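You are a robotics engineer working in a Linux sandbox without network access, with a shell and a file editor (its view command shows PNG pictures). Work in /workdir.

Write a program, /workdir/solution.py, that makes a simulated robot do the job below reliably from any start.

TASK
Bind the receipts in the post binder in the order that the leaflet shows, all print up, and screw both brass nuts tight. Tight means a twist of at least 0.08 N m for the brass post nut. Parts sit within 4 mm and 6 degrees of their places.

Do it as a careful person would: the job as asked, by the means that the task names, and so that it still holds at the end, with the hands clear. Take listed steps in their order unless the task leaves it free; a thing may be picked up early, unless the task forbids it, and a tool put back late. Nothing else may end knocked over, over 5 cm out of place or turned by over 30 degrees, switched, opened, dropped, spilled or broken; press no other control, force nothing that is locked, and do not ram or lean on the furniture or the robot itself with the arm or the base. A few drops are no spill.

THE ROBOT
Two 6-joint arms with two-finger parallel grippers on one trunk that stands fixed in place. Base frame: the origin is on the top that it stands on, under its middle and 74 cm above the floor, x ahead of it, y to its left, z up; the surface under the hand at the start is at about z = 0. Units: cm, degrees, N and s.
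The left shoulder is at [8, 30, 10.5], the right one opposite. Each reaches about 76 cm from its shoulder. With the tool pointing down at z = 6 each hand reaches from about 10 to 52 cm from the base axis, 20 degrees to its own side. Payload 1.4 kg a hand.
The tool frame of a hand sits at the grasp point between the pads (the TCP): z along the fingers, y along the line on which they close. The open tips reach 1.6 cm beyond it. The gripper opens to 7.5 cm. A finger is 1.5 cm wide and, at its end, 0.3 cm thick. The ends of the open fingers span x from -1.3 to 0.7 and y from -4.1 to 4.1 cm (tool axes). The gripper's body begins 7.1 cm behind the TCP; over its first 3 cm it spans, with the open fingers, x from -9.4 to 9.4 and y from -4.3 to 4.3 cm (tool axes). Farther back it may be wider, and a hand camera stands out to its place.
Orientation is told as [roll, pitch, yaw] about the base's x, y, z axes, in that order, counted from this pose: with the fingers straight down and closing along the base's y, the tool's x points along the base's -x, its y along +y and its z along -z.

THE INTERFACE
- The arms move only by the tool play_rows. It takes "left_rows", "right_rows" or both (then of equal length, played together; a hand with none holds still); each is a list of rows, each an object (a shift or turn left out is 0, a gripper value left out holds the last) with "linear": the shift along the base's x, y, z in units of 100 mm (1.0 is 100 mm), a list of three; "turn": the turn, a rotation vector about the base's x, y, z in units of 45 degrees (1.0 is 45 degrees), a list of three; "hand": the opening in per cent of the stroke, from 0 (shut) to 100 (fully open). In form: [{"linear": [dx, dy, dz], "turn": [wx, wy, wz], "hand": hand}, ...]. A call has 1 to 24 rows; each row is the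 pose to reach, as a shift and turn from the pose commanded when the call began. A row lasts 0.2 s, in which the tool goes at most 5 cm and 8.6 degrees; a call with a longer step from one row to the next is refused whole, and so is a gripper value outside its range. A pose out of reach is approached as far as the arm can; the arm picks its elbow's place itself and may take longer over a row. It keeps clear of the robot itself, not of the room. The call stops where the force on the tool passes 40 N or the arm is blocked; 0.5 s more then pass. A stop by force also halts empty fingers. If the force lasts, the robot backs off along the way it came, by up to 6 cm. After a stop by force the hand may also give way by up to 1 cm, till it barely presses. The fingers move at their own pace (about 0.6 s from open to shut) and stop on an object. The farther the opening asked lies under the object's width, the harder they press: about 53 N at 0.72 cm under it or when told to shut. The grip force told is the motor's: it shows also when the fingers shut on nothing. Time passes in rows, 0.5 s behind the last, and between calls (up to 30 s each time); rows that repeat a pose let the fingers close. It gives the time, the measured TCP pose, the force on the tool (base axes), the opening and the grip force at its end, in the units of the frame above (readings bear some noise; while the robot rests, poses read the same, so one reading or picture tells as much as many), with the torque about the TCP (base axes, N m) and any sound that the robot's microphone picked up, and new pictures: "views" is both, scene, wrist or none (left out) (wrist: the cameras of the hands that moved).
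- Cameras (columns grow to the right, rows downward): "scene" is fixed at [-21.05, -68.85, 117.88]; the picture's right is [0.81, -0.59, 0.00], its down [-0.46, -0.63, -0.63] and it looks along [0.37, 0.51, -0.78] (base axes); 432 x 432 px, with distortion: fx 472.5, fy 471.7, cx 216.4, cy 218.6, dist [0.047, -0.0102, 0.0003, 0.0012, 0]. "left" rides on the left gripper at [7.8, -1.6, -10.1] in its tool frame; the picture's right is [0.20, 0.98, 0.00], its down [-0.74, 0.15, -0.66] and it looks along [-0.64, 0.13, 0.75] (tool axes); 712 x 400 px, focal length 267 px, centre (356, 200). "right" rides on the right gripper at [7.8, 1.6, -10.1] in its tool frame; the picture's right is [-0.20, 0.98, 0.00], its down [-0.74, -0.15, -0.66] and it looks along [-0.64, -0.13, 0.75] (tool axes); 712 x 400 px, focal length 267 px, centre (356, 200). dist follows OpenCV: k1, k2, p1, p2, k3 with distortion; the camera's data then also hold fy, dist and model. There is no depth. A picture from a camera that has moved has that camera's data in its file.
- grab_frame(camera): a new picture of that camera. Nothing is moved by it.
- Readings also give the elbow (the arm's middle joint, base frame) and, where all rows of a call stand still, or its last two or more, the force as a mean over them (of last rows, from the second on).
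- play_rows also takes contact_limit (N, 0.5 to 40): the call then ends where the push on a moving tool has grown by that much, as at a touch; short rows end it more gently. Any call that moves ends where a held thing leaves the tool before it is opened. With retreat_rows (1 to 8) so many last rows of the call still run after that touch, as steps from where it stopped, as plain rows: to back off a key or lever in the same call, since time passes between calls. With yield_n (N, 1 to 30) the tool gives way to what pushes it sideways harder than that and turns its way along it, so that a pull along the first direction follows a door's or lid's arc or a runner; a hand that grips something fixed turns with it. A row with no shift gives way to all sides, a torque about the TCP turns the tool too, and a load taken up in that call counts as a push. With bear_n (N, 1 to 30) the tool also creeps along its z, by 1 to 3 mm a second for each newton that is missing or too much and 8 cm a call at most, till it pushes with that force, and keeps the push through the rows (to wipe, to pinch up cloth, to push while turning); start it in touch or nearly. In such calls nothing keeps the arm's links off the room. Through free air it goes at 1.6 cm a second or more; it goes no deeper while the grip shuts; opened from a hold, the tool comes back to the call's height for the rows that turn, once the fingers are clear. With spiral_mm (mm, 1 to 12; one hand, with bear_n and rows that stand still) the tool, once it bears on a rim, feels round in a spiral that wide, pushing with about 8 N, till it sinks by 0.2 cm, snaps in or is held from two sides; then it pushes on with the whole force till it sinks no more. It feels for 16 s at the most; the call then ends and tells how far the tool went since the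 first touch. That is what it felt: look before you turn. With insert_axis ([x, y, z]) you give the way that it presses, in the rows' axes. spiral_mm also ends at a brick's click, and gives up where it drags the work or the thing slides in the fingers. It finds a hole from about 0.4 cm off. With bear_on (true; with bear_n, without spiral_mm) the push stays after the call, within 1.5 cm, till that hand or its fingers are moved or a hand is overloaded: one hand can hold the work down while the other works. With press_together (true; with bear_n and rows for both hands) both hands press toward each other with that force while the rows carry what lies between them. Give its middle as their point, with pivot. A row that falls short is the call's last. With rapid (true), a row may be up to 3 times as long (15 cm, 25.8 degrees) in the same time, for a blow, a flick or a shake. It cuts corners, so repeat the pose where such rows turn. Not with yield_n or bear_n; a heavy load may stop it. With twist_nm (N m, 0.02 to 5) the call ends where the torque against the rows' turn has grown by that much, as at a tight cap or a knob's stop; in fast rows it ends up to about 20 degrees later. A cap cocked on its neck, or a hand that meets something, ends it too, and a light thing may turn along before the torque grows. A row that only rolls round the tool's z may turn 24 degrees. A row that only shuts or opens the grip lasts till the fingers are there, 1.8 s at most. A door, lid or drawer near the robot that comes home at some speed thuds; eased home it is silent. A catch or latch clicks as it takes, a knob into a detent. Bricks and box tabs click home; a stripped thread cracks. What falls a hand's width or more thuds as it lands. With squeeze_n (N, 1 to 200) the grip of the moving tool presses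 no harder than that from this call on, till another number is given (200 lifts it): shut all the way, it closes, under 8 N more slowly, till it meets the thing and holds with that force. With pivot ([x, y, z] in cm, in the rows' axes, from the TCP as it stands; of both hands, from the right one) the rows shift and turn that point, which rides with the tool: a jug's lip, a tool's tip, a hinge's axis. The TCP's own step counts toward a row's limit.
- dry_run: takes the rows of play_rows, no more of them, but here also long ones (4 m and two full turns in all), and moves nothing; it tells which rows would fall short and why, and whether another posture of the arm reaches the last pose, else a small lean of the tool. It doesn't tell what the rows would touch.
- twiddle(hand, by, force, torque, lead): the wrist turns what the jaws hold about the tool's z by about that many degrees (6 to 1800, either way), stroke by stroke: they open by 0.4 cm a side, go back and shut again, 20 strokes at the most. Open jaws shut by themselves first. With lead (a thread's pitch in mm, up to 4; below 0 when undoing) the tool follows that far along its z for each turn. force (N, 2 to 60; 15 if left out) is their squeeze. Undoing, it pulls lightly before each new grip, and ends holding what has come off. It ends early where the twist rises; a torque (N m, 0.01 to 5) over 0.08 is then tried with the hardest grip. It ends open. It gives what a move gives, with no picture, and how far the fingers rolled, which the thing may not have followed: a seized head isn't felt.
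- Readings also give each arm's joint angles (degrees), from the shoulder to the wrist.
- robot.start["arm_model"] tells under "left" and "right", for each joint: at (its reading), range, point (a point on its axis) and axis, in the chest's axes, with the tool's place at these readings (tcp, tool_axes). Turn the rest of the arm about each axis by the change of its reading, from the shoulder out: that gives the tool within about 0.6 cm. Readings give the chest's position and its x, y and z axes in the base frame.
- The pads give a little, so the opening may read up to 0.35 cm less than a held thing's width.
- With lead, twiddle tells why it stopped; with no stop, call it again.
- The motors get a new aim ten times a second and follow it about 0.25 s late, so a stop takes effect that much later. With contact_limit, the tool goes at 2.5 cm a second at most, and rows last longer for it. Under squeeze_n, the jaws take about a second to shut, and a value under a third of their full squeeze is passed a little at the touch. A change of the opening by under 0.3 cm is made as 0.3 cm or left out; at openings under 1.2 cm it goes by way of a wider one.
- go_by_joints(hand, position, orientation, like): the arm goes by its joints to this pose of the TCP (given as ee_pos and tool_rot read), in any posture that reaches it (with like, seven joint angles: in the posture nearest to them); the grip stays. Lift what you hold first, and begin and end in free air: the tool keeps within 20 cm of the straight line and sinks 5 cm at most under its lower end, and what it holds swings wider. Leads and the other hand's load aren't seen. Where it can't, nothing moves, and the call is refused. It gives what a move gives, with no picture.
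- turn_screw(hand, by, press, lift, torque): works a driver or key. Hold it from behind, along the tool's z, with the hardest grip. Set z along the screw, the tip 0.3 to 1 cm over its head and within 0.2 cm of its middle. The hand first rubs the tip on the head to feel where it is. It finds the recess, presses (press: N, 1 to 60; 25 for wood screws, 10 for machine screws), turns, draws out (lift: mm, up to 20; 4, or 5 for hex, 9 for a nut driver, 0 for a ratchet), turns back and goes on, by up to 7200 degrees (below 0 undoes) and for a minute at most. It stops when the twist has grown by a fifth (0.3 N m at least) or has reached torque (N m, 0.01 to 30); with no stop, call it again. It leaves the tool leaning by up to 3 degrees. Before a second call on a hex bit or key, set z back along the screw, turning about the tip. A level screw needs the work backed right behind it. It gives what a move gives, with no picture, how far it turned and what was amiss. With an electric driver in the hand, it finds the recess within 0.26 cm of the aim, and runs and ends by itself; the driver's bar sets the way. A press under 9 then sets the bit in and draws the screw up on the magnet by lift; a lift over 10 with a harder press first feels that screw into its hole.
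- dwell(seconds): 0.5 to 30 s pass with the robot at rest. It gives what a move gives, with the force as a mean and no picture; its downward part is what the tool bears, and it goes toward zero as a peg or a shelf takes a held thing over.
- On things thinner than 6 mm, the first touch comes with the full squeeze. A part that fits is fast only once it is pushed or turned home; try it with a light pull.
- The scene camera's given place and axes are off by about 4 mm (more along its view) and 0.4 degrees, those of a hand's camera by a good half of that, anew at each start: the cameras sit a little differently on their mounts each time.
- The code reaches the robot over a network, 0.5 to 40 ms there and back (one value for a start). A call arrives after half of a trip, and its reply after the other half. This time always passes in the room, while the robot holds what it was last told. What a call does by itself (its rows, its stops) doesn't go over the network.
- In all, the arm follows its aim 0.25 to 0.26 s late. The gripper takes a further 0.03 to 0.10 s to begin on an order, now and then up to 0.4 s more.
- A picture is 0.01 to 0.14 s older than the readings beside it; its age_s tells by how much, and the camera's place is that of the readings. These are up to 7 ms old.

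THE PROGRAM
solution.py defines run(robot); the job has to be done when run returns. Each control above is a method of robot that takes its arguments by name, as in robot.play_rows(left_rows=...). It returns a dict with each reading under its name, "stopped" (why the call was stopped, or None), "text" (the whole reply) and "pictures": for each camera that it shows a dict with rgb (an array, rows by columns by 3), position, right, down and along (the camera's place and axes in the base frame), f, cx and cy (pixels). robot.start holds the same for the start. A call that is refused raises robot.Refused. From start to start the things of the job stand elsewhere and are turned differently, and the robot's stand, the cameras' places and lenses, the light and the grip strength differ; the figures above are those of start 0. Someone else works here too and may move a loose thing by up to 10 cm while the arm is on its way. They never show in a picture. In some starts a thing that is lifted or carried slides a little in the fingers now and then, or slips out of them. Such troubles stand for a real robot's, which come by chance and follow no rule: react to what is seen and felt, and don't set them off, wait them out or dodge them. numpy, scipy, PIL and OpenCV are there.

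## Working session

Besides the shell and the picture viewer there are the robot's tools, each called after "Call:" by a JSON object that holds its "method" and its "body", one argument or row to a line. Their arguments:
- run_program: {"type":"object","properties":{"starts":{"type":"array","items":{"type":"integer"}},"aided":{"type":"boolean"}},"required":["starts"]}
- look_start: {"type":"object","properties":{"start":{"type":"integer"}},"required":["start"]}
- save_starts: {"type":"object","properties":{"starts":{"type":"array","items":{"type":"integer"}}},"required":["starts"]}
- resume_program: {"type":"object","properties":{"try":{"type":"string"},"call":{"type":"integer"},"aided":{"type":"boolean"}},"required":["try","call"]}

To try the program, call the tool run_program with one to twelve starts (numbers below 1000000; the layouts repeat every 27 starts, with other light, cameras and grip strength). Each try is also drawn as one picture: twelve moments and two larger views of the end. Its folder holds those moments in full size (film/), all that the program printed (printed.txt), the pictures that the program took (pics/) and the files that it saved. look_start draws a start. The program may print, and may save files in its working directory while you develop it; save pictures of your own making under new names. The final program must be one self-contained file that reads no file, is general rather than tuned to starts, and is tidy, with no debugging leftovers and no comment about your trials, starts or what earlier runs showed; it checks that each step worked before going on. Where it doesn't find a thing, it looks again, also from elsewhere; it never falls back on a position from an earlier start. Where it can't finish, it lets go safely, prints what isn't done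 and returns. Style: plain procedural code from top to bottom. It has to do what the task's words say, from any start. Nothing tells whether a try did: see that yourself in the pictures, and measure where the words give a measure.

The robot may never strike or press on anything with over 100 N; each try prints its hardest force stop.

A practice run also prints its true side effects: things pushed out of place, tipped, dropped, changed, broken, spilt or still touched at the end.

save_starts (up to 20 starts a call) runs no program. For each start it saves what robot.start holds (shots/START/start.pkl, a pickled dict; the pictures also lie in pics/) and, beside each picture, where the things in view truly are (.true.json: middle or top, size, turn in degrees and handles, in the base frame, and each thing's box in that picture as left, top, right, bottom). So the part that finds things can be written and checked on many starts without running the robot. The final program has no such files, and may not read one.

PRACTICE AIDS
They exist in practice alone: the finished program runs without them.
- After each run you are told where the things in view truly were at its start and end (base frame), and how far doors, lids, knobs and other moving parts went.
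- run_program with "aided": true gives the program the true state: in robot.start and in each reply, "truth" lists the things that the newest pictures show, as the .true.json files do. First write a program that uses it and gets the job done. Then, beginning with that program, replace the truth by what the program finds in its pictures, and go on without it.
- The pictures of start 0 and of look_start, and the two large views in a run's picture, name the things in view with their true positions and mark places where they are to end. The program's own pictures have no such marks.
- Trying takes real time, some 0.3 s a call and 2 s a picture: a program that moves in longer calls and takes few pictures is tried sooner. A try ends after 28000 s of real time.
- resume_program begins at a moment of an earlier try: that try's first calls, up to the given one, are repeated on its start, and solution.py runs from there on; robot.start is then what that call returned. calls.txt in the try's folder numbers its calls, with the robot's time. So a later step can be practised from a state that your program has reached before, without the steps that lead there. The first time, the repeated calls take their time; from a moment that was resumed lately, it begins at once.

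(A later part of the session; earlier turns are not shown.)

Call:
{"method": "run_program", "body": {
  "starts": [333,338,345,346,347,348,349,350,352,355,357,358],
  "aided": true
}}

```text
start 333: the program ran to its end; ended at 1858 s after 835 calls; force stops 0; side effects: none; picture: runs/038_start333/film.png
truly, at the start (base frame, cm): green tab card middle [22.5, 39.4, 1.4], turned -4.0 degrees; green banded receipt bundle middle [40.3, -12.0, 0.5], turned -158.0 degrees; orange tab card middle [47.2, 31.8, 1.4], turned 0.0 degrees; orange banded receipt bundle middle [17.0, -16.5, 0.5], turned 11.0 degrees; blue tab card middle [21.5, 22.3, 1.4], turned -4.0 degrees; blue banded receipt bundle middle [54.9, -33.2, 0.5], turned -33.0 degrees; red tab card middle [47.2, 23.2, 1.4], turned 0.0 degrees; red banded receipt bundle middle [19.5, -0.6, 0.5], turned 88.0 degrees; yellow tab card middle [22.0, 30.9, 1.4], turned -4.0 degrees; yellow banded receipt bundle middle [21.5, -34.7, 0.5], turned -66.0 degrees; binder front cover middle [46.5, 40.4, 1.6], turned 0.0 degrees; steel clamp strip middle [47.3, 3.6, 1.6], turned -91.0 degrees; brass post nut middle [40.3, 4.0, 0.7], turned -48.0 degrees; brass post nut middle [45.8, -22.2, 0.7], turned 69.0 degrees; card rest middle [46.5, 31.8, 0.7], turned -90.0 degrees; card rest middle [21.3, 30.9, 0.7], turned -94.0 degrees
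truly, at the end (base frame, cm): green tab card middle [31.7, 7.4, 0.8], turned -90.0 degrees; green banded receipt bundle middle [31.7, 8.0, 1.3], turned -90.0 degrees; orange tab card middle [31.8, 7.3, 1.9], turned -90.0 degrees; orange banded receipt bundle middle [31.7, 8.1, 2.4], turned -89.0 degrees; blue tab card middle [31.7, 7.4, 3.0], turned -90.0 degrees; blue banded receipt bundle middle [31.8, 8.1, 3.5], turned -89.0 degrees; red tab card middle [31.8, 7.4, 4.0], turned -89.0 degrees; red banded receipt bundle middle [31.8, 8.1, 4.6], turned -89.0 degrees; yellow tab card middle [31.8, 7.4, 5.1], turned -90.0 degrees; yellow banded receipt bundle middle [31.8, 8.1, 5.7], turned -90.0 degrees; binder front cover middle [31.8, 8.1, 6.4], turned -90.0 degrees; steel clamp strip middle [33.5, 8.1, 6.9], turned -90.0 degrees; brass post nut middle [33.4, 12.1, 8.0], turned 113.0 degrees; brass post nut middle [33.5, 4.1, 8.0], turned -33.0 degrees; small black stamp middle [23.0, 56.5, 2.9], turned -83.0 degrees; black gear middle [25.5, -53.0, 1.0], turned -90.0 degrees
green bundle - a move was stopped
blue card - the holes do not find the studs
second nut - the binder is not to be seen
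The receipts are bound and both nuts are tight.

start 338: the program ran to its end; ended at 1694 s after 740 calls; force stops 0; side effects: none; picture: runs/038_start338/film.png
truly, at the start (base frame, cm): green tab card middle [17.2, 11.4, 1.4], turned 22.0 degrees; green banded receipt bundle middle [44.0, -44.8, 0.5], turned 73.0 degrees; orange tab card middle [47.2, 1.8, 1.4], turned 0.0 degrees; orange banded receipt bundle middle [29.6, -46.7, 0.5], turned 11.0 degrees; blue tab card middle [23.6, -4.6, 1.4], turned 22.0 degrees; blue banded receipt bundle middle [17.4, -56.3, 0.5], turned -2.0 degrees; red tab card middle [47.2, -6.8, 1.4], turned 0.0 degrees; red banded receipt bundle middle [20.2, -18.6, 0.5], turned 25.0 degrees; yellow tab card middle [20.4, 3.4, 1.4], turned 22.0 degrees; yellow banded receipt bundle middle [59.1, -55.7, 0.5], turned 14.0 degrees; binder front cover middle [46.5, 10.4, 1.6], turned 0.0 degrees; steel clamp strip middle [41.9, -18.1, 1.6], turned -101.0 degrees; brass post nut middle [41.1, -31.1, 0.7], turned 87.0 degrees; brass post nut middle [47.6, -55.7, 0.7], turned -49.0 degrees; small stamp wheel middle [45.0, 30.5, 1.5], turned -70.0 degrees; small red stamp middle [30.5, 26.5, 2.9], turned -83.0 degrees
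truly, at the end (base frame, cm): green banded receipt bundle middle [31.9, -21.2, 1.3], turned -96.0 degrees; orange banded receipt bundle middle [31.9, -21.3, 2.4], turned -97.0 degrees; blue tab card middle [31.9, -21.9, 3.0], turned -96.0 degrees; blue banded receipt bundle middle [32.0, -21.2, 3.5], turned -97.0 degrees; red tab card middle [31.9, -22.0, 4.0], turned -97.0 degrees; red banded receipt bundle middle [32.0, -21.2, 4.6], turned -96.0 degrees; yellow banded receipt bundle middle [31.9, -21.3, 5.7], turned -97.0 degrees; binder front cover middle [32.0, -21.2, 6.4], turned -96.0 degrees; steel clamp strip middle [33.6, -21.5, 6.9], turned -97.0 degrees; brass post nut middle [34.1, -17.5, 8.0], turned 15.0 degrees; brass post nut middle [33.2, -25.4, 8.0], turned 115.0 degrees; small blue stamp middle [30.5, 33.5, 2.9], turned -90.0 degrees; small orange stamp middle [23.0, 33.5, 2.9], turned -90.0 degrees; small red stamp middle [30.5, 26.5, 2.9], turned -83.0 degrees; small black stamp middle [23.0, 26.5, 2.9], turned -83.0 degrees; small yellow stamp middle [30.5, 40.5, 2.9], turned -97.0 degrees
orange card - it is not where it was
orange card - another grip is needed
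cover - another grip is needed
The receipts are bound and both nuts are tight.

start 345: the program ran to its end; ended at 1485 s after 637 calls; force stops 0; side effects: none; picture: runs/038_start345/film.png
truly, at the start (base frame, cm): green tab card middle [20.9, 6.5, 1.4], turned -12.0 degrees; green banded receipt bundle middle [46.2, -46.5, 0.5], turned 0.0 degrees; orange tab card middle [47.2, 1.8, 1.4], turned 0.0 degrees; orange banded receipt bundle middle [19.7, -42.6, 0.5], turned 152.0 degrees; blue tab card middle [17.4, -10.3, 1.4], turned -12.0 degrees; blue banded receipt bundle middle [43.4, -58.7, 0.5], turned 53.0 degrees; red tab card middle [47.2, -6.8, 1.4], turned 0.0 degrees; red banded receipt bundle middle [19.2, -29.4, 0.5], turned 168.0 degrees; yellow tab card middle [19.1, -1.9, 1.4], turned -12.0 degrees; yellow banded receipt bundle middle [18.7, -60.8, 0.5], turned 32.0 degrees; binder front cover middle [46.5, 10.4, 1.6], turned 0.0 degrees; steel clamp strip middle [48.0, -30.0, 1.6], turned -74.0 degrees; brass post nut middle [55.7, -55.9, 0.7], turned 108.0 degrees; brass post nut middle [44.5, -19.8, 0.7], turned 60.0 degrees; small stamp wheel middle [45.0, 30.5, 1.5], turned -70.0 degrees; small red stamp middle [30.5, 26.5, 2.9], turned -83.0 degrees
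truly, at the end (base frame, cm): orange banded receipt bundle middle [32.3, -22.0, 2.4], turned -90.0 degrees; blue banded receipt bundle middle [32.3, -22.0, 3.5], turned -91.0 degrees; red banded receipt bundle middle [32.3, -22.1, 4.6], turned -91.0 degrees; yellow banded receipt bundle middle [32.4, -22.0, 5.7], turned -90.0 degrees; binder front cover middle [32.4, -22.0, 6.4], turned -91.0 degrees; steel clamp strip middle [34.1, -22.0, 6.9], turned 90.0 degrees; brass post nut middle [34.1, -18.0, 8.0], turned 152.0 degrees; brass post nut middle [34.0, -26.0, 8.0], turned 47.0 degrees; small orange stamp middle [23.0, 33.5, 2.9], turned -90.0 degrees; small blue stamp middle [30.5, 33.5, 2.9], turned -90.0 degrees; small black stamp middle [23.0, 26.5, 2.9], turned -83.0 degrees; small red stamp middle [30.5, 26.5, 2.9], turned -83.0 degrees; small green stamp middle [23.0, 40.5, 2.9], turned -97.0 degrees; small yellow stamp middle [30.5, 40.5, 2.9], turned -97.0 degrees; black top knob middle [22.0, 50.0, 1.5], turned 90.0 degrees; small stamp wheel middle [45.0, 30.5, 1.5], turned -70.0 degrees
The receipts are bound and both nuts are tight.

start 346: the program ran to its end; ended at 1446 s after 620 calls; force stops 0; side effects: none; picture: runs/038_start346/film.png
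truly, at the start (base frame, cm): green tab card middle [28.4, 37.6, 1.4], turned -30.0 degrees; green banded receipt bundle middle [43.8, -21.7, 0.5], turned 137.0 degrees; orange tab card middle [47.7, 34.6, 1.4], turned -6.0 degrees; orange banded receipt bundle middle [25.5, -15.9, 0.5], turned 32.0 degrees; blue tab card middle [19.7, 22.7, 1.4], turned -30.0 degrees; blue banded receipt bundle middle [23.0, -35.4, 0.5], turned 100.0 degrees; red tab card middle [46.9, 26.0, 1.4], turned -6.0 degrees; red banded receipt bundle middle [17.2, -1.2, 0.5], turned 0.0 degrees; yellow tab card middle [24.0, 30.2, 1.4], turned -30.0 degrees; yellow banded receipt bundle middle [44.5, -3.9, 0.5], turned -153.0 degrees; binder front cover middle [47.9, 43.2, 1.6], turned -6.0 degrees; steel clamp strip middle [46.2, 10.6, 1.6], turned -79.0 degrees; brass post nut middle [58.9, -25.9, 0.7], turned 6.0 degrees; brass post nut middle [43.1, -35.5, 0.7], turned 80.0 degrees; card rest middle [47.0, 34.6, 0.7], turned -96.0 degrees; card rest middle [23.4, 30.5, 0.7], turned -120.0 degrees
truly, at the end (base frame, cm): green tab card middle [32.3, 7.3, 0.8], turned -91.0 degrees; green banded receipt bundle middle [32.5, 8.0, 1.3], turned -92.0 degrees; orange tab card middle [32.4, 7.3, 1.9], turned -91.0 degrees; orange banded receipt bundle middle [32.4, 8.0, 2.4], turned -91.0 degrees; blue tab card middle [32.4, 7.3, 3.0], turned -91.0 degrees; blue banded receipt bundle middle [32.5, 8.0, 3.5], turned -91.0 degrees; red tab card middle [32.4, 7.3, 4.0], turned -91.0 degrees; red banded receipt bundle middle [32.4, 8.0, 4.6], turned -91.0 degrees; yellow tab card middle [32.4, 7.3, 5.1], turned -91.0 degrees; yellow banded receipt bundle middle [32.5, 8.0, 5.7], turned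 -91.0 degrees; binder front cover middle [32.5, 7.9, 6.4], turned -91.0 degrees; steel clamp strip middle [34.1, 8.0, 6.9], turned -91.0 degrees; brass post nut middle [34.0, 3.9, 8.0], turned 56.0 degrees; brass post nut middle [34.2, 11.9, 8.0], turned 171.0 degrees; small black stamp middle [23.0, 56.5, 2.9], turned -83.0 degrees; black gear middle [25.5, -53.0, 1.0], turned -90.0 degrees
The receipts are bound and both nuts are tight.

start 347: the program ran to its end; ended at 1733 s after 775 calls; force stops 0; side effects: none; picture: runs/038_start347/film.png
truly, at the start (base frame, cm): green tab card middle [16.9, 11.6, 1.4], turned 10.0 degrees; green banded receipt bundle middle [54.0, -64.3, 0.5], turned 140.0 degrees; orange tab card middle [47.1, 2.7, 1.4], turned -1.0 degrees; orange banded receipt bundle middle [26.6, -43.5, 0.5], turned 7.0 degrees; blue tab card middle [19.9, -5.3, 1.4], turned 10.0 degrees; blue banded receipt bundle middle [35.3, -57.0, 0.5], turned -12.0 degrees; red tab card middle [46.9, -5.9, 1.4], turned -1.0 degrees; red banded receipt bundle middle [16.3, -21.5, 0.5], turned 7.0 degrees; yellow tab card middle [18.4, 3.2, 1.4], turned 10.0 degrees; yellow banded receipt bundle middle [44.4, -40.9, 0.5], turned -61.0 degrees; binder front cover middle [46.5, 11.3, 1.6], turned -1.0 degrees; steel clamp strip middle [49.3, -23.6, 1.6], turned -92.0 degrees; brass post nut middle [7.7, -53.6, 0.7], turned -84.0 degrees; brass post nut middle [46.0, -53.6, 0.7], turned -131.0 degrees; small stamp wheel middle [45.0, 30.5, 1.5], turned -70.0 degrees; small red stamp middle [30.5, 26.5, 2.9], turned -83.0 degrees
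truly, at the end (base frame, cm): green banded receipt bundle middle [31.5, -20.6, 1.3], turned -109.0 degrees; orange tab card middle [31.3, -21.3, 1.9], turned -109.0 degrees; orange banded receipt bundle middle [31.7, -20.6, 2.4], turned -109.0 degrees; blue banded receipt bundle middle [31.5, -20.6, 3.5], turned -109.0 degrees; red banded receipt bundle middle [31.5, -20.6, 4.6], turned -109.0 degrees; yellow tab card middle [31.3, -21.2, 5.1], turned -109.0 degrees; yellow banded receipt bundle middle [31.6, -20.6, 5.7], turned -109.0 degrees; binder front cover middle [31.6, -20.6, 6.4], turned -109.0 degrees; steel clamp strip middle [33.2, -21.1, 6.9], turned 71.0 degrees; brass post nut middle [31.9, -24.9, 8.0], turned -12.0 degrees; brass post nut middle [34.5, -17.4, 8.0], turned -121.0 degrees; small red stamp middle [30.5, 26.5, 2.9], turned -83.0 degrees; small green stamp middle [23.0, 40.5, 2.9], turned -97.0 degrees; small yellow stamp middle [30.5, 40.5, 2.9], turned -97.0 degrees; small stamp wheel middle [45.0, 30.5, 1.5], turned -70.0 degrees; card rest middle [17.7, 3.1, 0.7], turned -80.0 degrees
orange card - another grip is needed
second nut - it is not to be seen on its post
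The receipts are bound and both nuts are tight.

start 348: the program ran to its end; ended at 1595 s after 701 calls; force stops 0; side effects: none; picture: runs/038_start348/film.png
truly, at the start (base frame, cm): green tab card middle [20.6, 37.3, 1.4], turned -8.0 degrees; green banded receipt bundle middle [50.8, -19.7, 0.5], turned 172.0 degrees; orange tab card middle [47.2, 31.8, 1.4], turned 0.0 degrees; orange banded receipt bundle middle [35.9, -10.6, 0.5], turned 51.0 degrees; blue tab card middle [18.1, 20.3, 1.4], turned -8.0 degrees; blue banded receipt bundle middle [23.3, -32.3, 0.5], turned 130.0 degrees; red tab card middle [47.2, 23.2, 1.4], turned 0.0 degrees; red banded receipt bundle middle [15.1, -1.0, 0.5], turned 102.0 degrees; yellow tab card middle [19.4, 28.8, 1.4], turned -8.0 degrees; yellow banded receipt bundle middle [53.2, -32.8, 0.5], turned -162.0 degrees; binder front cover middle [46.5, 40.4, 1.6], turned 0.0 degrees; steel clamp strip middle [50.4, 10.5, 1.6], turned -82.0 degrees; brass post nut middle [19.2, -19.2, 0.7], turned 153.0 degrees; brass post nut middle [40.9, -35.7, 0.7], turned 130.0 degrees; card rest middle [46.5, 31.8, 0.7], turned -90.0 degrees; card rest middle [18.7, 28.9, 0.7], turned -98.0 degrees
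truly, at the end (base frame, cm): green tab card middle [33.1, 7.9, 0.8], turned -103.0 degrees; green banded receipt bundle middle [33.3, 8.4, 1.3], turned -103.0 degrees; orange tab card middle [33.1, 7.9, 1.9], turned -103.0 degrees; orange banded receipt bundle middle [33.3, 8.6, 2.4], turned -103.0 degrees; blue tab card middle [33.2, 7.9, 3.0], turned -104.0 degrees; blue banded receipt bundle middle [33.3, 8.4, 3.5], turned -103.0 degrees; red tab card middle [33.2, 7.8, 4.0], turned -103.0 degrees; red banded receipt bundle middle [33.3, 8.5, 4.6], turned -103.0 degrees; yellow tab card middle [33.2, 7.9, 5.1], turned -103.0 degrees; yellow banded receipt bundle middle [33.3, 8.4, 5.7], turned -103.0 degrees; binder front cover middle [33.3, 8.5, 6.4], turned -103.0 degrees; steel clamp strip middle [34.9, 8.1, 6.9], turned -103.0 degrees; brass post nut middle [34.0, 4.2, 8.0], turned -108.0 degrees; brass post nut middle [35.9, 12.0, 8.0], turned 148.0 degrees; small black stamp middle [23.0, 56.5, 2.9], turned -83.0 degrees; black gear middle [25.5, -53.0, 1.0], turned -90.0 degrees
yellow card - a move was stopped
The receipts are bound and both nuts are tight.

start 349: the program ran to its end; ended at 1683 s after 735 calls; force stops 0; side effects: none; picture: runs/038_start349/film.png
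truly, at the start (base frame, cm): green tab card middle [20.1, 41.6, 1.4], turned -3.0 degrees; green banded receipt bundle middle [41.9, -27.3, 0.5], turned -91.0 degrees; orange tab card middle [47.2, 36.8, 1.4], turned 0.0 degrees; orange banded receipt bundle middle [19.7, -20.7, 0.5], turned -5.0 degrees; blue tab card middle [19.0, 24.5, 1.4], turned -3.0 degrees; blue banded receipt bundle middle [56.8, -25.2, 0.5], turned 42.0 degrees; red tab card middle [47.2, 28.2, 1.4], turned 0.0 degrees; red banded receipt bundle middle [18.2, -3.9, 0.5], turned -5.0 degrees; yellow tab card middle [19.6, 33.1, 1.4], turned -3.0 degrees; yellow banded receipt bundle middle [44.7, -9.4, 0.5], turned -94.0 degrees; binder front cover middle [46.5, 45.4, 1.6], turned 0.0 degrees; steel clamp strip middle [48.0, 8.4, 1.6], turned -92.0 degrees; brass post nut middle [38.9, 6.9, 0.7], turned -153.0 degrees; brass post nut middle [37.0, -7.1, 0.7], turned 14.0 degrees; card rest middle [46.5, 36.8, 0.7], turned -90.0 degrees; binder back board middle [32.5, 12.4, 4.1], turned -90.0 degrees
truly, at the end (base frame, cm): green tab card middle [32.4, 12.2, 0.8], turned -93.0 degrees; green banded receipt bundle middle [32.6, 12.9, 1.3], turned -93.0 degrees; orange tab card middle [32.5, 12.2, 1.9], turned -93.0 degrees; orange banded receipt bundle middle [32.5, 12.9, 2.4], turned -93.0 degrees; blue tab card middle [32.5, 12.2, 3.0], turned -93.0 degrees; blue banded receipt bundle middle [32.5, 12.8, 3.5], turned -93.0 degrees; red tab card middle [32.6, 12.1, 4.0], turned -93.0 degrees; red banded receipt bundle middle [32.5, 12.8, 4.6], turned -92.0 degrees; yellow tab card middle [32.4, 12.3, 5.1], turned -93.0 degrees; yellow banded receipt bundle middle [32.5, 12.9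, 5.7], turned -93.0 degrees; binder front cover middle [32.5, 12.8, 6.4], turned -93.0 degrees; steel clamp strip middle [34.2, 12.8, 6.9], turned 87.0 degrees; brass post nut middle [34.4, 16.8, 8.0], turned 71.0 degrees; brass post nut middle [34.0, 8.8, 8.0], turned 178.0 degrees; black gear middle [25.5, -48.0, 1.0], turned -90.0 degrees; card rest middle [18.8, 33.6, 0.7], turned -93.0 degrees
The receipts are bound and both nuts are tight.

start 350: the program ran to its end; ended at 1584 s after 689 calls; force stops 0; side effects: none; picture: runs/038_start350/film.png
truly, at the start (base frame, cm): green tab card middle [26.9, 38.5, 1.4], turned 3.0 degrees; green banded receipt bundle middle [46.7, -29.1, 0.5], turned -106.0 degrees; orange tab card middle [47.0, 35.0, 1.4], turned -3.0 degrees; orange banded receipt bundle middle [23.8, -14.8, 0.5], turned 10.0 degrees; blue tab card middle [27.8, 21.3, 1.4], turned 3.0 degrees; blue banded receipt bundle middle [20.1, -25.0, 0.5], turned -165.0 degrees; red tab card middle [46.6, 26.4, 1.4], turned -3.0 degrees; red banded receipt bundle middle [20.7, 3.0, 0.5], turned 100.0 degrees; yellow tab card middle [27.3, 29.9, 1.4], turned 3.0 degrees; yellow banded receipt bundle middle [36.6, -10.1, 0.5], turned -80.0 degrees; binder front cover middle [46.6, 43.6, 1.6], turned -3.0 degrees; steel clamp strip middle [43.9, 7.7, 1.6], turned -109.0 degrees; brass post nut middle [35.6, -24.1, 0.7], turned -35.0 degrees; brass post nut middle [44.5, -2.9, 0.7], turned 3.0 degrees; card rest middle [46.3, 35.0, 0.7], turned -93.0 degrees; card rest middle [26.6, 29.9, 0.7], turned -87.0 degrees
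truly, at the end (base frame, cm): green tab card middle [32.7, 7.2, 0.8], turned -92.0 degrees; green banded receipt bundle middle [32.7, 7.9, 1.3], turned -92.0 degrees; orange tab card middle [32.6, 7.3, 1.9], turned -93.0 degrees; orange banded receipt bundle middle [32.6, 8.0, 2.4], turned -93.0 degrees; blue tab card middle [32.6, 7.2, 3.0], turned -93.0 degrees; blue banded receipt bundle middle [32.7, 7.9, 3.5], turned -92.0 degrees; red tab card middle [32.7, 7.2, 4.0], turned -92.0 degrees; red banded receipt bundle middle [32.7, 8.0, 4.6], turned -93.0 degrees; yellow tab card middle [32.6, 7.3, 5.1], turned -92.0 degrees; yellow banded receipt bundle middle [32.7, 7.9, 5.7], turned -93.0 degrees; binder front cover middle [32.7, 8.0, 6.4], turned -92.0 degrees; steel clamp strip middle [34.4, 7.9, 6.9], turned 87.0 degrees; brass post nut middle [34.6, 11.9, 8.0], turned -21.0 degrees; brass post nut middle [34.2, 3.9, 8.0], turned 14.0 degrees; small black stamp middle [23.0, 56.5, 2.9], turned -83.0 degrees; black gear middle [25.5, -53.0, 1.0], turned -90.0 degrees
first nut - the fingers missed it
The receipts are bound and both nuts are tight.

start 352: the program ran to its end; ended at 1718 s after 765 calls; force stops 0; side effects: none; picture: runs/038_start352/film.png
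truly, at the start (base frame, cm): green tab card middle [24.7, 29.6, 1.4], turned -8.0 degrees; green banded receipt bundle middle [41.0, -37.0, 0.5], turned 155.0 degrees; orange tab card middle [47.2, 21.8, 1.4], turned 0.0 degrees; orange banded receipt bundle middle [26.2, -25.8, 0.5], turned 9.0 degrees; blue tab card middle [22.2, 12.6, 1.4], turned -8.0 degrees; blue banded receipt bundle middle [22.1, -37.8, 0.5], turned -173.0 degrees; red tab card middle [47.2, 13.2, 1.4], turned 0.0 degrees; red banded receipt bundle middle [16.6, -10.9, 0.5], turned 36.0 degrees; yellow tab card middle [23.4, 21.1, 1.4], turned -8.0 degrees; yellow banded receipt bundle middle [47.8, -21.2, 0.5], turned 96.0 degrees; binder front cover middle [46.5, 30.4, 1.6], turned 0.0 degrees; steel clamp strip middle [42.1, -4.8, 1.6], turned -91.0 degrees; brass post nut middle [56.2, -33.6, 0.7], turned 38.0 degrees; brass post nut middle [50.9, -8.8, 0.7], turned -77.0 degrees; card rest middle [46.5, 21.8, 0.7], turned -90.0 degrees; small red stamp middle [30.5, 46.5, 2.9], turned -83.0 degrees
truly, at the end (base frame, cm): green tab card middle [31.9, -2.5, 0.8], turned -90.0 degrees; green banded receipt bundle middle [32.0, -2.0, 1.3], turned -91.0 degrees; orange tab card middle [31.9, -2.5, 1.9], turned -91.0 degrees; orange banded receipt bundle middle [32.0, -2.0, 2.4], turned -90.0 degrees; blue tab card middle [32.0, -2.5, 3.0], turned -91.0 degrees; blue banded receipt bundle middle [32.0, -2.0, 3.5], turned -90.0 degrees; red tab card middle [32.0, -2.5, 4.0], turned -91.0 degrees; red banded receipt bundle middle [32.0, -1.8, 4.6], turned -91.0 degrees; yellow tab card middle [32.0, -2.7, 5.1], turned -91.0 degrees; yellow banded receipt bundle middle [32.0, -1.9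, 5.7], turned -91.0 degrees; binder front cover middle [32.0, -1.8, 6.4], turned -90.0 degrees; steel clamp strip middle [33.7, -1.9, 6.9], turned -90.0 degrees; brass post nut middle [33.7, 2.1, 8.0], turned 104.0 degrees; brass post nut middle [33.7, -5.9, 8.0], turned 130.0 degrees; small black stamp middle [23.0, 46.5, 2.9], turned -83.0 degrees; small orange stamp middle [23.0, 53.5, 2.9], turned -90.0 degrees
cover - the holes do not find the studs
second nut - it is not over the stud
The receipts are bound and both nuts are tight.

start 355: the program ran to its end; ended at 1386 s after 596 calls; force stops 0; side effects: none; picture: runs/038_start355/film.png
truly, at the start (base frame, cm): green tab card middle [25.5, 22.0, 1.4], turned -8.0 degrees; green banded receipt bundle middle [41.2, -57.6, 0.5], turned -161.0 degrees; orange tab card middle [47.2, 14.2, 1.4], turned -1.0 degrees; orange banded receipt bundle middle [27.7, -37.0, 0.5], turned 11.0 degrees; blue tab card middle [23.1, 4.9, 1.4], turned -8.0 degrees; blue banded receipt bundle middle [16.6, -46.1, 0.5], turned 177.0 degrees; red tab card middle [47.0, 5.6, 1.4], turned -1.0 degrees; red banded receipt bundle middle [16.4, -14.7, 0.5], turned 128.0 degrees; yellow tab card middle [24.3, 13.5, 1.4], turned -8.0 degrees; yellow banded receipt bundle middle [47.2, -26.6, 0.5], turned -61.0 degrees; binder front cover middle [46.6, 22.8, 1.6], turned -1.0 degrees; steel clamp strip middle [41.3, -10.1, 1.6], turned -62.0 degrees; brass post nut middle [51.1, -41.7, 0.7], turned 21.0 degrees; brass post nut middle [37.7, -37.3, 0.7], turned 175.0 degrees; small red stamp middle [30.5, 36.5, 2.9], turned -83.0 degrees; small stamp wheel middle [45.0, 40.5, 1.5], turned -70.0 degrees
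truly, at the end (base frame, cm): blue banded receipt bundle middle [32.2, -11.9, 3.5], turned -90.0 degrees; red banded receipt bundle middle [32.3, -11.9, 4.6], turned -90.0 degrees; yellow banded receipt bundle middle [32.3, -11.9, 5.7], turned -91.0 degrees; binder front cover middle [32.3, -11.9, 6.4], turned -90.0 degrees; steel clamp strip middle [34.0, -11.9, 6.9], turned 90.0 degrees; brass post nut middle [34.0, -7.9, 8.0], turned -7.0 degrees; small blue stamp middle [30.5, 43.5, 2.9], turned -90.0 degrees; small red stamp middle [30.5, 36.5, 2.9], turned -83.0 degrees; small yellow stamp middle [30.5, 50.5, 2.9], turned -97.0 degrees; small stamp wheel middle [45.0, 40.5, 1.5], turned -70.0 degrees; carousel foot middle [33.5, 64.0, 10.4], turned -90.0 degrees; card rest middle [23.6, 13.6, 0.7], turned -98.0 degrees; black gear middle [25.5, -73.0, 1.0], turned -90.0 degrees; blue gear middle [33.5, -73.0, 0.9], turned -90.0 degrees; short wooden sleeve middle [49.0, 59.0, 2.3], turned 90.0 degrees; card rest middle [46.5, 14.2, 0.7], turned -91.0 degrees
The receipts are bound and both nuts are tight.

start 357: the program ran to its end; ended at 1518 s after 663 calls; force stops 0; side effects: none; picture: runs/038_start357/film.png
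truly, at the start (base frame, cm): green tab card middle [29.1, 51.7, 1.4], turned -6.0 degrees; green banded receipt bundle middle [38.5, -18.3, 0.5], turned -9.0 degrees; orange tab card middle [47.1, 43.2, 1.4], turned 0.0 degrees; orange banded receipt bundle middle [53.9, -8.7, 0.5], turned -175.0 degrees; blue tab card middle [27.3, 34.6, 1.4], turned -6.0 degrees; blue banded receipt bundle middle [11.8, -11.8, 0.5], turned 100.0 degrees; red tab card middle [47.0, 34.6, 1.4], turned 0.0 degrees; red banded receipt bundle middle [14.0, 4.6, 0.5], turned 114.0 degrees; yellow tab card middle [28.2, 43.2, 1.4], turned -6.0 degrees; yellow banded receipt bundle middle [44.7, 3.6, 0.5], turned -176.0 degrees; binder front cover middle [46.4, 51.8, 1.6], turned 0.0 degrees; steel clamp strip middle [41.7, 14.3, 1.6], turned -72.0 degrees; brass post nut middle [59.1, -15.9, 0.7], turned -170.0 degrees; brass post nut middle [30.5, -5.5, 0.7], turned -70.0 degrees; binder back board middle [32.5, 17.4, 4.1], turned -90.0 degrees; bar rest middle [41.7, 14.3, 0.7], turned -72.0 degrees
truly, at the end (base frame, cm): green tab card middle [32.6, 17.0, 0.8], turned -91.0 degrees; green banded receipt bundle middle [32.5, 17.8, 1.3], turned -92.0 degrees; orange tab card middle [32.5, 17.0, 1.9], turned -92.0 degrees; orange banded receipt bundle middle [32.5, 17.7, 2.4], turned -92.0 degrees; blue tab card middle [32.5, 17.1, 3.0], turned -92.0 degrees; blue banded receipt bundle middle [32.5, 17.7, 3.5], turned -92.0 degrees; red tab card middle [32.5, 17.0, 4.0], turned -92.0 degrees; red banded receipt bundle middle [32.5, 17.6, 4.6], turned -92.0 degrees; yellow tab card middle [32.5, 17.1, 5.1], turned -91.0 degrees; yellow banded receipt bundle middle [32.5,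 17.7, 5.7], turned -92.0 degrees; binder front cover middle [32.6, 17.7, 6.4], turned -92.0 degrees; steel clamp strip middle [34.2, 17.7, 6.9], turned -92.0 degrees; brass post nut middle [34.1, 13.7, 8.0], turned -147.0 degrees; brass post nut middle [34.4, 21.7, 8.0], turned -24.0 degrees; black gear middle [25.5, -43.0, 1.0], turned -90.0 degrees; blue gear middle [33.5, -43.0, 0.9], turned -90.0 degrees
second nut - it is not where it was
The receipts are bound and both nuts are tight.

start 358: the program ran to its end; ended at 1430 s after 619 calls; force stops 0; side effects: none; picture: runs/038_start358/film.png
truly, at the start (base frame, cm): green tab card middle [20.1, 49.8, 1.4], turned 3.0 degrees; green banded receipt bundle middle [17.9, -15.5, 0.5], turned -49.0 degrees; orange tab card middle [46.7, 43.2, 1.4], turned -5.0 degrees; orange banded receipt bundle middle [22.9, -3.7, 0.5], turned 174.0 degrees; blue tab card middle [21.1, 32.6, 1.4], turned 3.0 degrees; blue banded receipt bundle middle [35.8, -17.1, 0.5], turned 167.0 degrees; red tab card middle [46.0, 34.7, 1.4], turned -5.0 degrees; red banded receipt bundle middle [14.5, 11.7, 0.5], turned 42.0 degrees; yellow tab card middle [20.6, 41.2, 1.4], turned 3.0 degrees; yellow banded receipt bundle middle [45.8, 6.9, 0.5], turned -28.0 degrees; binder front cover middle [46.8, 51.9, 1.6], turned -5.0 degrees; steel clamp strip middle [45.1, 23.0, 1.6], turned -56.0 degrees; brass post nut middle [36.9, -3.7, 0.7], turned 48.0 degrees; brass post nut middle [46.5, -3.5, 0.7], turned 163.0 degrees; bar rest middle [45.1, 23.0, 0.7], turned -56.0 degrees; binder back board middle [32.5, 17.4, 4.1], turned -90.0 degrees
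truly, at the end (base frame, cm): green tab card middle [32.3, 17.3, 0.8], turned -94.0 degrees; green banded receipt bundle middle [32.5, 18.1, 1.3], turned -94.0 degrees; orange tab card middle [32.4, 17.4, 1.9], turned -94.0 degrees; orange banded receipt bundle middle [32.5, 17.9, 2.4], turned -94.0 degrees; blue tab card middle [32.3, 17.4, 3.0], turned -94.0 degrees; blue banded receipt bundle middle [32.4, 18.1, 3.5], turned -94.0 degrees; red tab card middle [32.3, 17.2, 4.0], turned -94.0 degrees; red banded receipt bundle middle [32.4, 18.0, 4.6], turned -94.0 degrees; yellow tab card middle [32.3, 17.2, 5.1], turned -94.0 degrees; yellow banded receipt bundle middle [32.4, 18.1, 5.7], turned -94.0 degrees; binder front cover middle [32.4, 18.1, 6.4], turned -94.0 degrees; steel clamp strip middle [34.1, 17.8, 6.9], turned -94.0 degrees; brass post nut middle [33.8, 13.9, 8.0], turned -49.0 degrees; brass post nut middle [34.4, 21.9, 8.0], turned -56.0 degrees; black gear middle [25.5, -43.0, 1.0], turned -90.0 degrees; card rest middle [19.9, 41.1, 0.7], turned -87.0 degrees
The receipts are bound and both nuts are tight.
```

```bash
cd /workdir; grep -n "stroke\|TROUBLE" runs/038_start347/notes.txt | sed 's/  */ /g' | tail -48 | cut -c1-175
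```

```text
69:[86 190s] TROUBLE orange card another grip is needed
326:[440 852s] stroke 0 turns 0.67 z 9.22 at 40 of 40 F [5.9, 0.5, 2.4] T [-0.05, -0.09, 0.31] w 1.99 g 16.5 T[32.4, -22.6] y-89.0 t0 z[0.0, 8.3]
328:[447 870s] stroke 1 turns 0.70 z 9.14 at 2 of 40 F [1.4, 1.2, 1.4] T [-0.07, -0.07, -0.16] w 1.98 g 15.9 T[32.4, -22.6] y-89.0 t0 z[0.0, 8.3]
330:[454 882s] stroke 2 turns 0.73 z 9.19 at 5 of 12 F [0.8, 0.8, 0.0] T [-0.06, 0.05, -0.07] w 1.96 g 24.7 T[32.4, -22.6] y-89.0 t0 z[0.0, 8.3]
332:[460 893s] stroke 3 turns 0.77 z 9.14 at 5 of 12 F [1.1, 0.7, -0.2] T [-0.01, -0.03, -0.13] w 1.96 g 24.4 T[32.4, -22.6] y-89.0 t0 z[0.0, 8.3]
334:[466 903s] stroke 4 turns 0.80 z 9.18 at 5 of 12 F [-0.1, 1.5, 0.1] T [-0.11, 0.05, -0.17] w 1.96 g 24.0 T[32.4, -22.6] y-89.0 t0 z[0.0, 8.3]
336:[472 913s] stroke 5 turns 0.85 z 9.14 at 6 of 12 F [0.7, 0.7, 0.1] T [-0.09, 0.04, -0.2] w 1.96 g 24.5 T[32.4, -22.6] y-89.0 t0 z[0.0, 8.3]
338:[478 923s] stroke 6 turns 0.89 z 9.15 at 6 of 12 F [0.9, 1.1, -0.1] T [-0.08, 0.03, -0.01] w 1.98 g 24.4 T[32.4, -22.6] y-90.0 t0 z[0.0, 8.3]
340:[484 934s] stroke 7 turns 0.93 z 9.16 at 6 of 12 F [0.5, 1.6, 0.8] T [-0.09, 0.04, -0.19] w 1.96 g 24.3 T[32.4, -22.6] y-90.0 t0 z[0.0, 8.3]
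342:[490 947s] stroke 7 turns 1.01 z 9.17 at 12 of 12 F [-4.3, -4.9, -3.3] T [-0.07, 0.22, 0.08] w 1.97 g 24.4 T[32.4, -22.6] y-90.0 t0 z[0.0, 8.3]
344:[497 971s] stroke 0 turns 1.68 z 9.16 at 40 of 40 F [7.2, 0.0, 2.0] T [-0.04, -0.08, 0.07] w 2.1 g 17.2 T[32.4, -22.5] y-89.0 t0 z[0.0, 8.3]
346:[505 996s] stroke 0 turns 2.35 z 9.16 at 40 of 40 F [5.4, -0.8, 2.5] T [-0.04, -0.14, 0.13] w 2.0 g 16.3 T[32.4, -22.5] y-89.0 t0 z[0.0, 8.3]
348:[513 1024s] stroke 0 turns 3.01 z 9.12 at 40 of 40 F [5.4, 0.0, 2.1] T [0.02, -0.03, 0.07] w 1.99 g 17.2 T[32.4, -22.5] y-89.0 t0 z[0.0, 8.3]
350:[521 1049s] stroke 0 turns 3.68 z 9.02 at 40 of 40 F [5.6, 0.1, 2.6] T [-0.01, -0.09, 0.09] w 2.08 g 17.3 T[32.4, -22.5] y-89.0 t0 z[0.0, 8.3]
352:[529 1079s] stroke 0 turns 4.35 z 8.97 at 40 of 40 F [5.9, -1.0, 1.6] T [0.01, -0.19, 0.11] w 2.1 g 16.3 T[32.4, -22.5] y-89.0 t0 z[0.0, 8.3]
354:[537 1107s] stroke 0 turns 5.01 z 8.88 at 40 of 40 F [6.5, -1.7, 1.3] T [0.1, -0.15, 0.09] w 2.0 g 16.5 T[32.4, -22.4] y-89.0 t0 z[0.0, 8.3]
356:[545 1136s] stroke 0 turns 5.68 z 8.86 at 40 of 40 F [5.5, -1.7, 3.0] T [-0.01, -0.04, 0.1] w 2.07 g 16.1 T[32.4, -22.4] y-89.0 t0 z[0.0, 8.3]
358:[553 1163s] stroke 0 turns 6.35 z 8.78 at 40 of 40 F [6.6, -0.5, 1.7] T [-0.04, -0.21, 0.12] w 2.1 g 17.1 T[32.3, -22.4] y-89.0 t0 z[0.0, 8.3]
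360:[561 1192s] stroke 1 turns 6.98 z 8.72 at 38 of 40 F [-1.1, -0.3, -1.8] T [-0.03, 0.09, -0.07] w 2.01 g 18.1 T[32.3, -22.4] y-89.0 t0 z[0.0, 8.3]
362:[568 1208s] stroke 2 turns 6.99 z 8.67 at 1 of 12 F [2.8, 1.9, 1.2] T [0.12, -0.14, -0.02] w 2.01 g 23.5 T[32.3, -22.3] y-90.0 t0 z[0.0, 8.3]
364:[574 1216s] stroke 3 turns 6.99 z 8.72 at 1 of 12 F [1.7, 1.2, 0.0] T [0.16, -0.08, -0.1] w 2.0 g 23.3 T[32.2, -22.3] y-90.0 t0 z[0.0, 8.3]
366:[580 1224s] stroke 4 turns 7.00 z 8.71 at 1 of 12 F [2.2, 1.3, 2.1] T [0.15, -0.06, -0.1] w 2.0 g 24.0 T[32.2, -22.3] y-91.0 t0 z[0.0, 8.3]
390:[627 1326s] stroke 0 turns 0.65 z 9.16 at 39 of 39 F [4.9, -0.9, 1.0] T [-0.09, -0.14, 0.05] w 2.0 g 17.4 T[32.1, -22.3] y-91.0 t0 z[0.0, 8.3]
392:[635 1355s] stroke 0 turns 1.30 z 9.11 at 39 of 39 F [6.7, -0.6, 2.1] T [-0.07, 0.06, 0.12] w 2.0 g 17.7 T[32.1, -22.2] y-91.0 t0 z[0.0, 8.3]
394:[643 1383s] stroke 0 turns 1.95 z 9.08 at 39 of 39 F [5.1, -2.7, 2.3] T [-0.14, -0.14, 0.1] w 1.99 g 16.1 T[32.0, -22.3] y-92.0 t0 z[0.0, 8.3]
396:[651 1411s] stroke 0 turns 2.60 z 9.06 at 39 of 39 F [6.2, -2.5, 2.6] T [-0.14, -0.14, 0.07] w 1.98 g 16.9 T[32.0, -22.2] y-92.0 t0 z[0.0, 8.3]
398:[659 1439s] stroke 0 turns 3.25 z 8.96 at 39 of 39 F [4.6, -2.3, 3.3] T [-0.09, -0.21, 0.09] w 1.98 g 16.6 T[32.0, -22.2] y-92.0 t0 z[0.0, 8.3]
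400:[667 1467s] stroke 0 turns 3.90 z 8.92 at 39 of 39 F [5.7, -2.8, 0.9] T [-0.04, -0.16, 0.13] w 2.0 g 15.8 T[32.0, -22.2] y-92.0 t0 z[0.0, 8.3]
402:[675 1498s] stroke 0 turns 4.55 z 8.83 at 39 of 39 F [5.3, -2.1, 1.7] T [-0.14, -0.12, 0.1] w 2.0 g 17.3 T[32.0, -22.2] y-92.0 t0 z[0.0, 8.3]
404:[683 1527s] stroke 0 turns 5.20 z 8.81 at 39 of 39 F [5.9, -2.6, 1.6] T [-0.09, -0.06, 0.11] w 2.0 g 17.5 T[32.0, -22.1] y-92.0 t0 z[0.0, 8.3]
406:[691 1555s] stroke 0 turns 5.85 z 8.77 at 39 of 39 F [4.6, -3.3, 1.6] T [-0.07, -0.12, 0.05] w 2.0 g 16.7 T[31.9, -22.1] y-92.0 t0 z[0.0, 8.3]
408:[699 1586s] stroke 0 turns 6.50 z 8.69 at 39 of 39 F [5.3, -2.6, 2.5] T [-0.09, -0.09, 0.24] w 1.99 g 16.1 T[31.9, -22.1] y-92.0 t0 z[0.0, 8.3]
411:[709 1611s] stroke 1 turns 6.53 z 8.64 at 2 of 39 F [2.8, 1.5, 0.4] T [-0.01, -0.11, -0.15] w 2.0 g 16.1 T[31.9, -22.1] y-92.0 t0 z[0.0, 8.3]
413:[718 1628s] stroke 2 turns 6.56 z 8.66 at 4 of 12 F [0.2, 0.8, -0.2] T [-0.05, 0.0, -0.03] w 1.98 g 27.0 T[31.9, -22.0] y-93.0 t0 z[0.0, 8.3]
415:[724 1638s] stroke 3 turns 6.58 z 8.67 at 3 of 12 F [-0.5, 0.3, -0.7] T [-0.07, -0.01, -0.03] w 1.98 g 28.2 T[31.9, -22.0] y-93.0 t0 z[0.0, 8.3]
417:[730 1650s] stroke 3 turns 6.66 z 8.67 at 11 of 12 F [-6.6, -2.2, -3.1] T [-0.02, -0.05, 0.46] w 1.99 g 28.5 T[31.6, -21.2] y-109.0 t2 z[0.0, 8.4]
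419:[734 1657s] TROUBLE second nut it is not to be seen on its post
427:[753 1691s] stroke 1 turns 6.74 z 8.75 at 5 of 39 F [4.5, 2.0, 2.1] T [-0.04, -0.17, -0.02] w 2.01 g 17.4 T[31.4, -21.1] y-109.0 t0 z[0.0, 8.3]
429:[759 1703s] stroke 2 turns 6.81 z 8.67 at 10 of 12 F [-0.4, 1.0, -0.5] T [-0.04, -0.07, -0.1] w 1.96 g 22.4 T[31.4, -21.2] y-109.0 t0 z[0.0, 8.3]
431:[765 1713s] stroke 3 turns 6.83 z 8.68 at 2 of 12 F [2.1, 2.0, 1.5] T [0.07, -0.1, -0.23] w 2.1 g 23.2 T[31.4, -21.2] y-109.0 t0 z[0.0, 8.3]
433:[771 1724s] stroke 4 turns 6.90 z 8.67 at 11 of 12 F [1.2, 2.1, 1.5] T [-0.06, -0.02, -0.21] w 1.96 g 22.0 T[31.4, -21.2] y-109.0 t0 z[0.0, 8.3]
```

```bash
cd /workdir && grep "stroke\|TROUBLE" runs/038_start348/notes.txt | sed 's/  */ /g' | tail -28 | cut -c1-175; echo; grep "stroke\|TROUBLE" runs/038_start355/notes.txt | sed 's/  */ /g' | tail -6 | cut -c1-175; tail -3 runs/038_start355/notes.txt | cut -c1-250; grep -l Traceback runs/038*/notes.txt
```

```text
[282 559s] TROUBLE yellow card a move was stopped
[473 925s] stroke 0 turns 0.67 z 9.07 at 40 of 40 F [5.0, -3.4, 2.4] T [-0.15, -0.04, 0.09] w 2.01 g 16.9 T[32.5, 7.5] y-90.0 t0 z[0.0, 8.3]
[481 953s] stroke 0 turns 1.33 z 8.97 at 40 of 40 F [5.1, -4.5, 3.0] T [-0.12, -0.03, 0.12] w 2.01 g 16.4 T[32.5, 7.5] y-90.0 t0 z[0.0, 8.3]
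[489 981s] stroke 0 turns 2.00 z 8.95 at 40 of 40 F [3.8, -3.8, 2.4] T [-0.2, -0.07, 0.12] w 2.09 g 18.2 T[32.5, 7.5] y-90.0 t0 z[0.0, 8.3]
[497 1008s] stroke 0 turns 2.67 z 8.86 at 40 of 40 F [4.7, -4.6, 2.9] T [-0.14, -0.09, 0.12] w 2.13 g 16.1 T[32.5, 7.5] y-90.0 t0 z[0.0, 8.3]
[505 1037s] stroke 0 turns 3.33 z 8.84 at 40 of 40 F [5.1, -4.4, 2.9] T [-0.25, 0.02, 0.07] w 1.98 g 19.5 T[32.5, 7.5] y-90.0 t0 z[0.0, 8.3]
[513 1064s] stroke 0 turns 4.00 z 8.75 at 40 of 40 F [4.7, -5.0, 3.7] T [-0.17, -0.02, 0.11] w 2.05 g 18.6 T[32.5, 7.5] y-90.0 t0 z[0.0, 8.3]
[521 1094s] stroke 0 turns 4.67 z 8.76 at 40 of 40 F [5.2, -4.3, 1.7] T [-0.17, -0.13, 0.13] w 2.09 g 19.2 T[32.5, 7.5] y-91.0 t0 z[0.0, 8.3]
[529 1122s] stroke 0 turns 5.33 z 8.69 at 40 of 40 F [4.2, -4.4, 3.6] T [-0.15, -0.12, 0.1] w 1.98 g 18.7 T[32.5, 7.5] y-91.0 t0 z[0.0, 8.3]
[537 1152s] stroke 0 turns 6.00 z 8.67 at 40 of 40 F [3.9, -4.9, 2.8] T [-0.05, -0.08, 0.18] w 1.98 g 19.1 T[32.5, 7.5] y-91.0 t0 z[0.0, 8.3]
[544 1170s] stroke 1 turns 6.08 z 8.63 at 5 of 40 F [2.4, 0.1, 0.2] T [-0.15, -0.11, -0.27] w 1.98 g 18.1 T[32.5, 7.5] y-91.0 t0 z[0.0, 8.3]
[550 1179s] stroke 2 turns 6.10 z 8.61 at 2 of 12 F [1.2, -0.7, 1.0] T [0.1, 0.04, -0.08] w 2.05 g 23.4 T[32.5, 7.5] y-91.0 t0 z[0.0, 8.3]
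[556 1186s] stroke 3 turns 6.11 z 8.64 at 2 of 12 F [2.1, -0.7, 1.5] T [0.0, -0.17, -0.17] w 2.05 g 24.3 T[32.5, 7.5] y-91.0 t0 z[0.0, 8.3]
[562 1194s] stroke 4 turns 6.12 z 8.62 at 1 of 12 F [3.6, -1.9, 1.9] T [0.03, -0.1, -0.13] w 2.05 g 24.6 T[32.6, 7.5] y-91.0 t0 z[0.0, 8.3]
[602 1292s] stroke 0 turns 0.65 z 9.01 at 39 of 39 F [3.6, -6.5, 3.2] T [-0.16, -0.01, 0.09] w 2.09 g 16.1 T[32.6, 7.5] y-91.0 t0 z[0.0, 8.3]
[610 1321s] stroke 0 turns 1.30 z 8.92 at 39 of 39 F [4.3, -5.9, 3.7] T [-0.2, 0.04, 0.12] w 2.13 g 16.3 T[32.6, 7.5] y-91.0 t0 z[0.0, 8.3]
[618 1349s] stroke 0 turns 1.95 z 8.90 at 39 of 39 F [3.3, -5.4, 3.6] T [-0.23, -0.03, 0.13] w 2.09 g 19.0 T[32.6, 7.5] y-91.0 t0 z[0.0, 8.3]
[626 1376s] stroke 0 turns 2.60 z 8.80 at 39 of 39 F [3.8, -5.0, 3.8] T [-0.31, -0.03, 0.12] w 2.01 g 18.3 T[32.6, 7.5] y-91.0 t0 z[0.0, 8.3]
[634 1404s] stroke 0 turns 3.25 z 8.76 at 39 of 39 F [3.5, -3.9, 2.1] T [-0.27, -0.14, 0.09] w 2.01 g 17.2 T[32.6, 7.5] y-91.0 t0 z[0.0, 8.3]
[642 1431s] stroke 0 turns 3.90 z 8.70 at 39 of 39 F [3.8, -5.2, 2.5] T [-0.27, -0.11, 0.07] w 2.01 g 16.7 T[32.6, 7.5] y-91.0 t0 z[0.0, 8.3]
[650 1459s] stroke 0 turns 4.55 z 8.69 at 39 of 39 F [5.9, -5.4, 3.7] T [-0.26, -0.02, 0.12] w 2.01 g 17.0 T[32.6, 7.5] y-91.0 t0 z[0.0, 8.3]
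[658 1488s] stroke 0 turns 5.20 z 8.64 at 39 of 39 F [4.5, -6.9, 4.1] T [-0.22, 0.07, 0.08] w 1.98 g 16.2 T[32.6, 7.5] y-91.0 t0 z[0.0, 8.3]
[667 1518s] stroke 0 turns 5.85 z 8.55 at 39 of 39 F [4.4, -6.5, 3.6] T [-0.27, -0.02, 0.04] w 2.01 g 15.7 T[32.6, 7.5] y-91.0 t0 z[0.0, 8.3]
[674 1540s] stroke 1 turns 6.12 z 8.53 at 16 of 39 F [1.0, -1.0, 1.1] T [-0.11, 0.06, -0.22] w 1.98 g 15.7 T[32.6, 7.5] y-91.0 t0 z[0.0, 8.3]
[680 1553s] stroke 2 turns 6.16 z 8.53 at 6 of 12 F [3.4, -2.7, 1.9] T [0.05, -0.14, -0.09] w 1.98 g 23.6 T[32.6, 7.5] y-91.0 t0 z[0.0, 8.3]
[686 1564s] stroke 3 turns 6.21 z 8.48 at 7 of 12 F [1.9, -1.4, 1.8] T [0.01, -0.08, -0.06] w 1.98 g 25.0 T[32.6, 7.5] y-91.0 t0 z[0.0, 8.3]
[692 1578s] stroke 3 turns 6.29 z 8.48 at 12 of 12 F [-9.0, 6.0, -3.7] T [-0.17, -0.15, 0.34] w 2.01 g 25.3 T[33.1, 7.9] y-103.0 t0 z[0.0, 8.3]
[698 1588s] stroke 4 turns 6.31 z 8.53 at 1 of 39 F [5.6, -4.6, 3.9] T [0.09, -0.1, -0.24] w 2.09 g 19.9 T[33.1, 7.9] y-103.0 t0 z[0.0, 8.3]

[559 1287s] stroke 0 turns 5.20 z 8.63 at 39 of 39 F [6.3, 0.1, 2.3] T [-0.09, -0.19, 0.12] w 2.01 g 15.8 T[32.3, -12.5] y-90.0 t0 z[0.0, 8.3]
[567 1314s] stroke 0 turns 5.85 z 8.58 at 39 of 39 F [5.3, -0.8, 2.8] T [-0.13, -0.15, 0.07] w 1.98 g 16.5 T[32.3, -12.5] y-90.0 t0 z[0.0, 8.3]
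[574 1338s] stroke 1 turns 6.15 z 8.50 at 18 of 39 F [-1.1, 0.7, -0.3] T [-0.11, 0.06, -0.08] w 2.01 g 15.6 T[32.3, -12.5] y-90.0 t0 z[0.0, 8.3]
[580 1351s] stroke 2 turns 6.21 z 8.52 at 9 of 12 F [2.0, 1.4, 1.2] T [-0.02, -0.11, -0.08] w 1.95 g 25.9 T[32.3, -12.5] y-90.0 t0 z[0.0, 8.3]
[586 1363s] stroke 3 turns 6.28 z 8.50 at 9 of 12 F [0.2, -0.6, -0.7] T [-0.07, 0.03, -0.02] w 1.95 g 25.5 T[32.3, -12.5] y-90.0 t0 z[0.0, 8.3]
[592 1376s] stroke 4 turns 6.34 z 8.46 at 9 of 12 F [0.4, 0.3, 0.1] T [-0.09, 0.02, -0.05] w 1.95 g 26.6 T[32.3, -12.5] y-90.0 t0 z[0.0, 8.3]
[590 1369s] top first nut ag 0.96 seen 1.00 d [-0.02 -0.01 -0.04] [-0.03  0.06  0.  ] N[33.9, -15.9, 8.0] y-36.0 t0 z[7.4, 8.7] N[34.0, -7.9, 8.0] y-7.0 t0 z[7.4, 8.7] T[32.3, -12.5] y-90.0 t0 z[0.0, 8.3]
[592 1376s] stroke 4 turns 6.34 z 8.46 at 9 of 12 F [0.4, 0.3, 0.1] T [-0.09, 0.02, -0.05] w 1.95 g 26.6 T[32.3, -12.5] y-90.0 t0 z[0.0, 8.3]
[596 1386s] end 3972 s cpu 63 14 2
```

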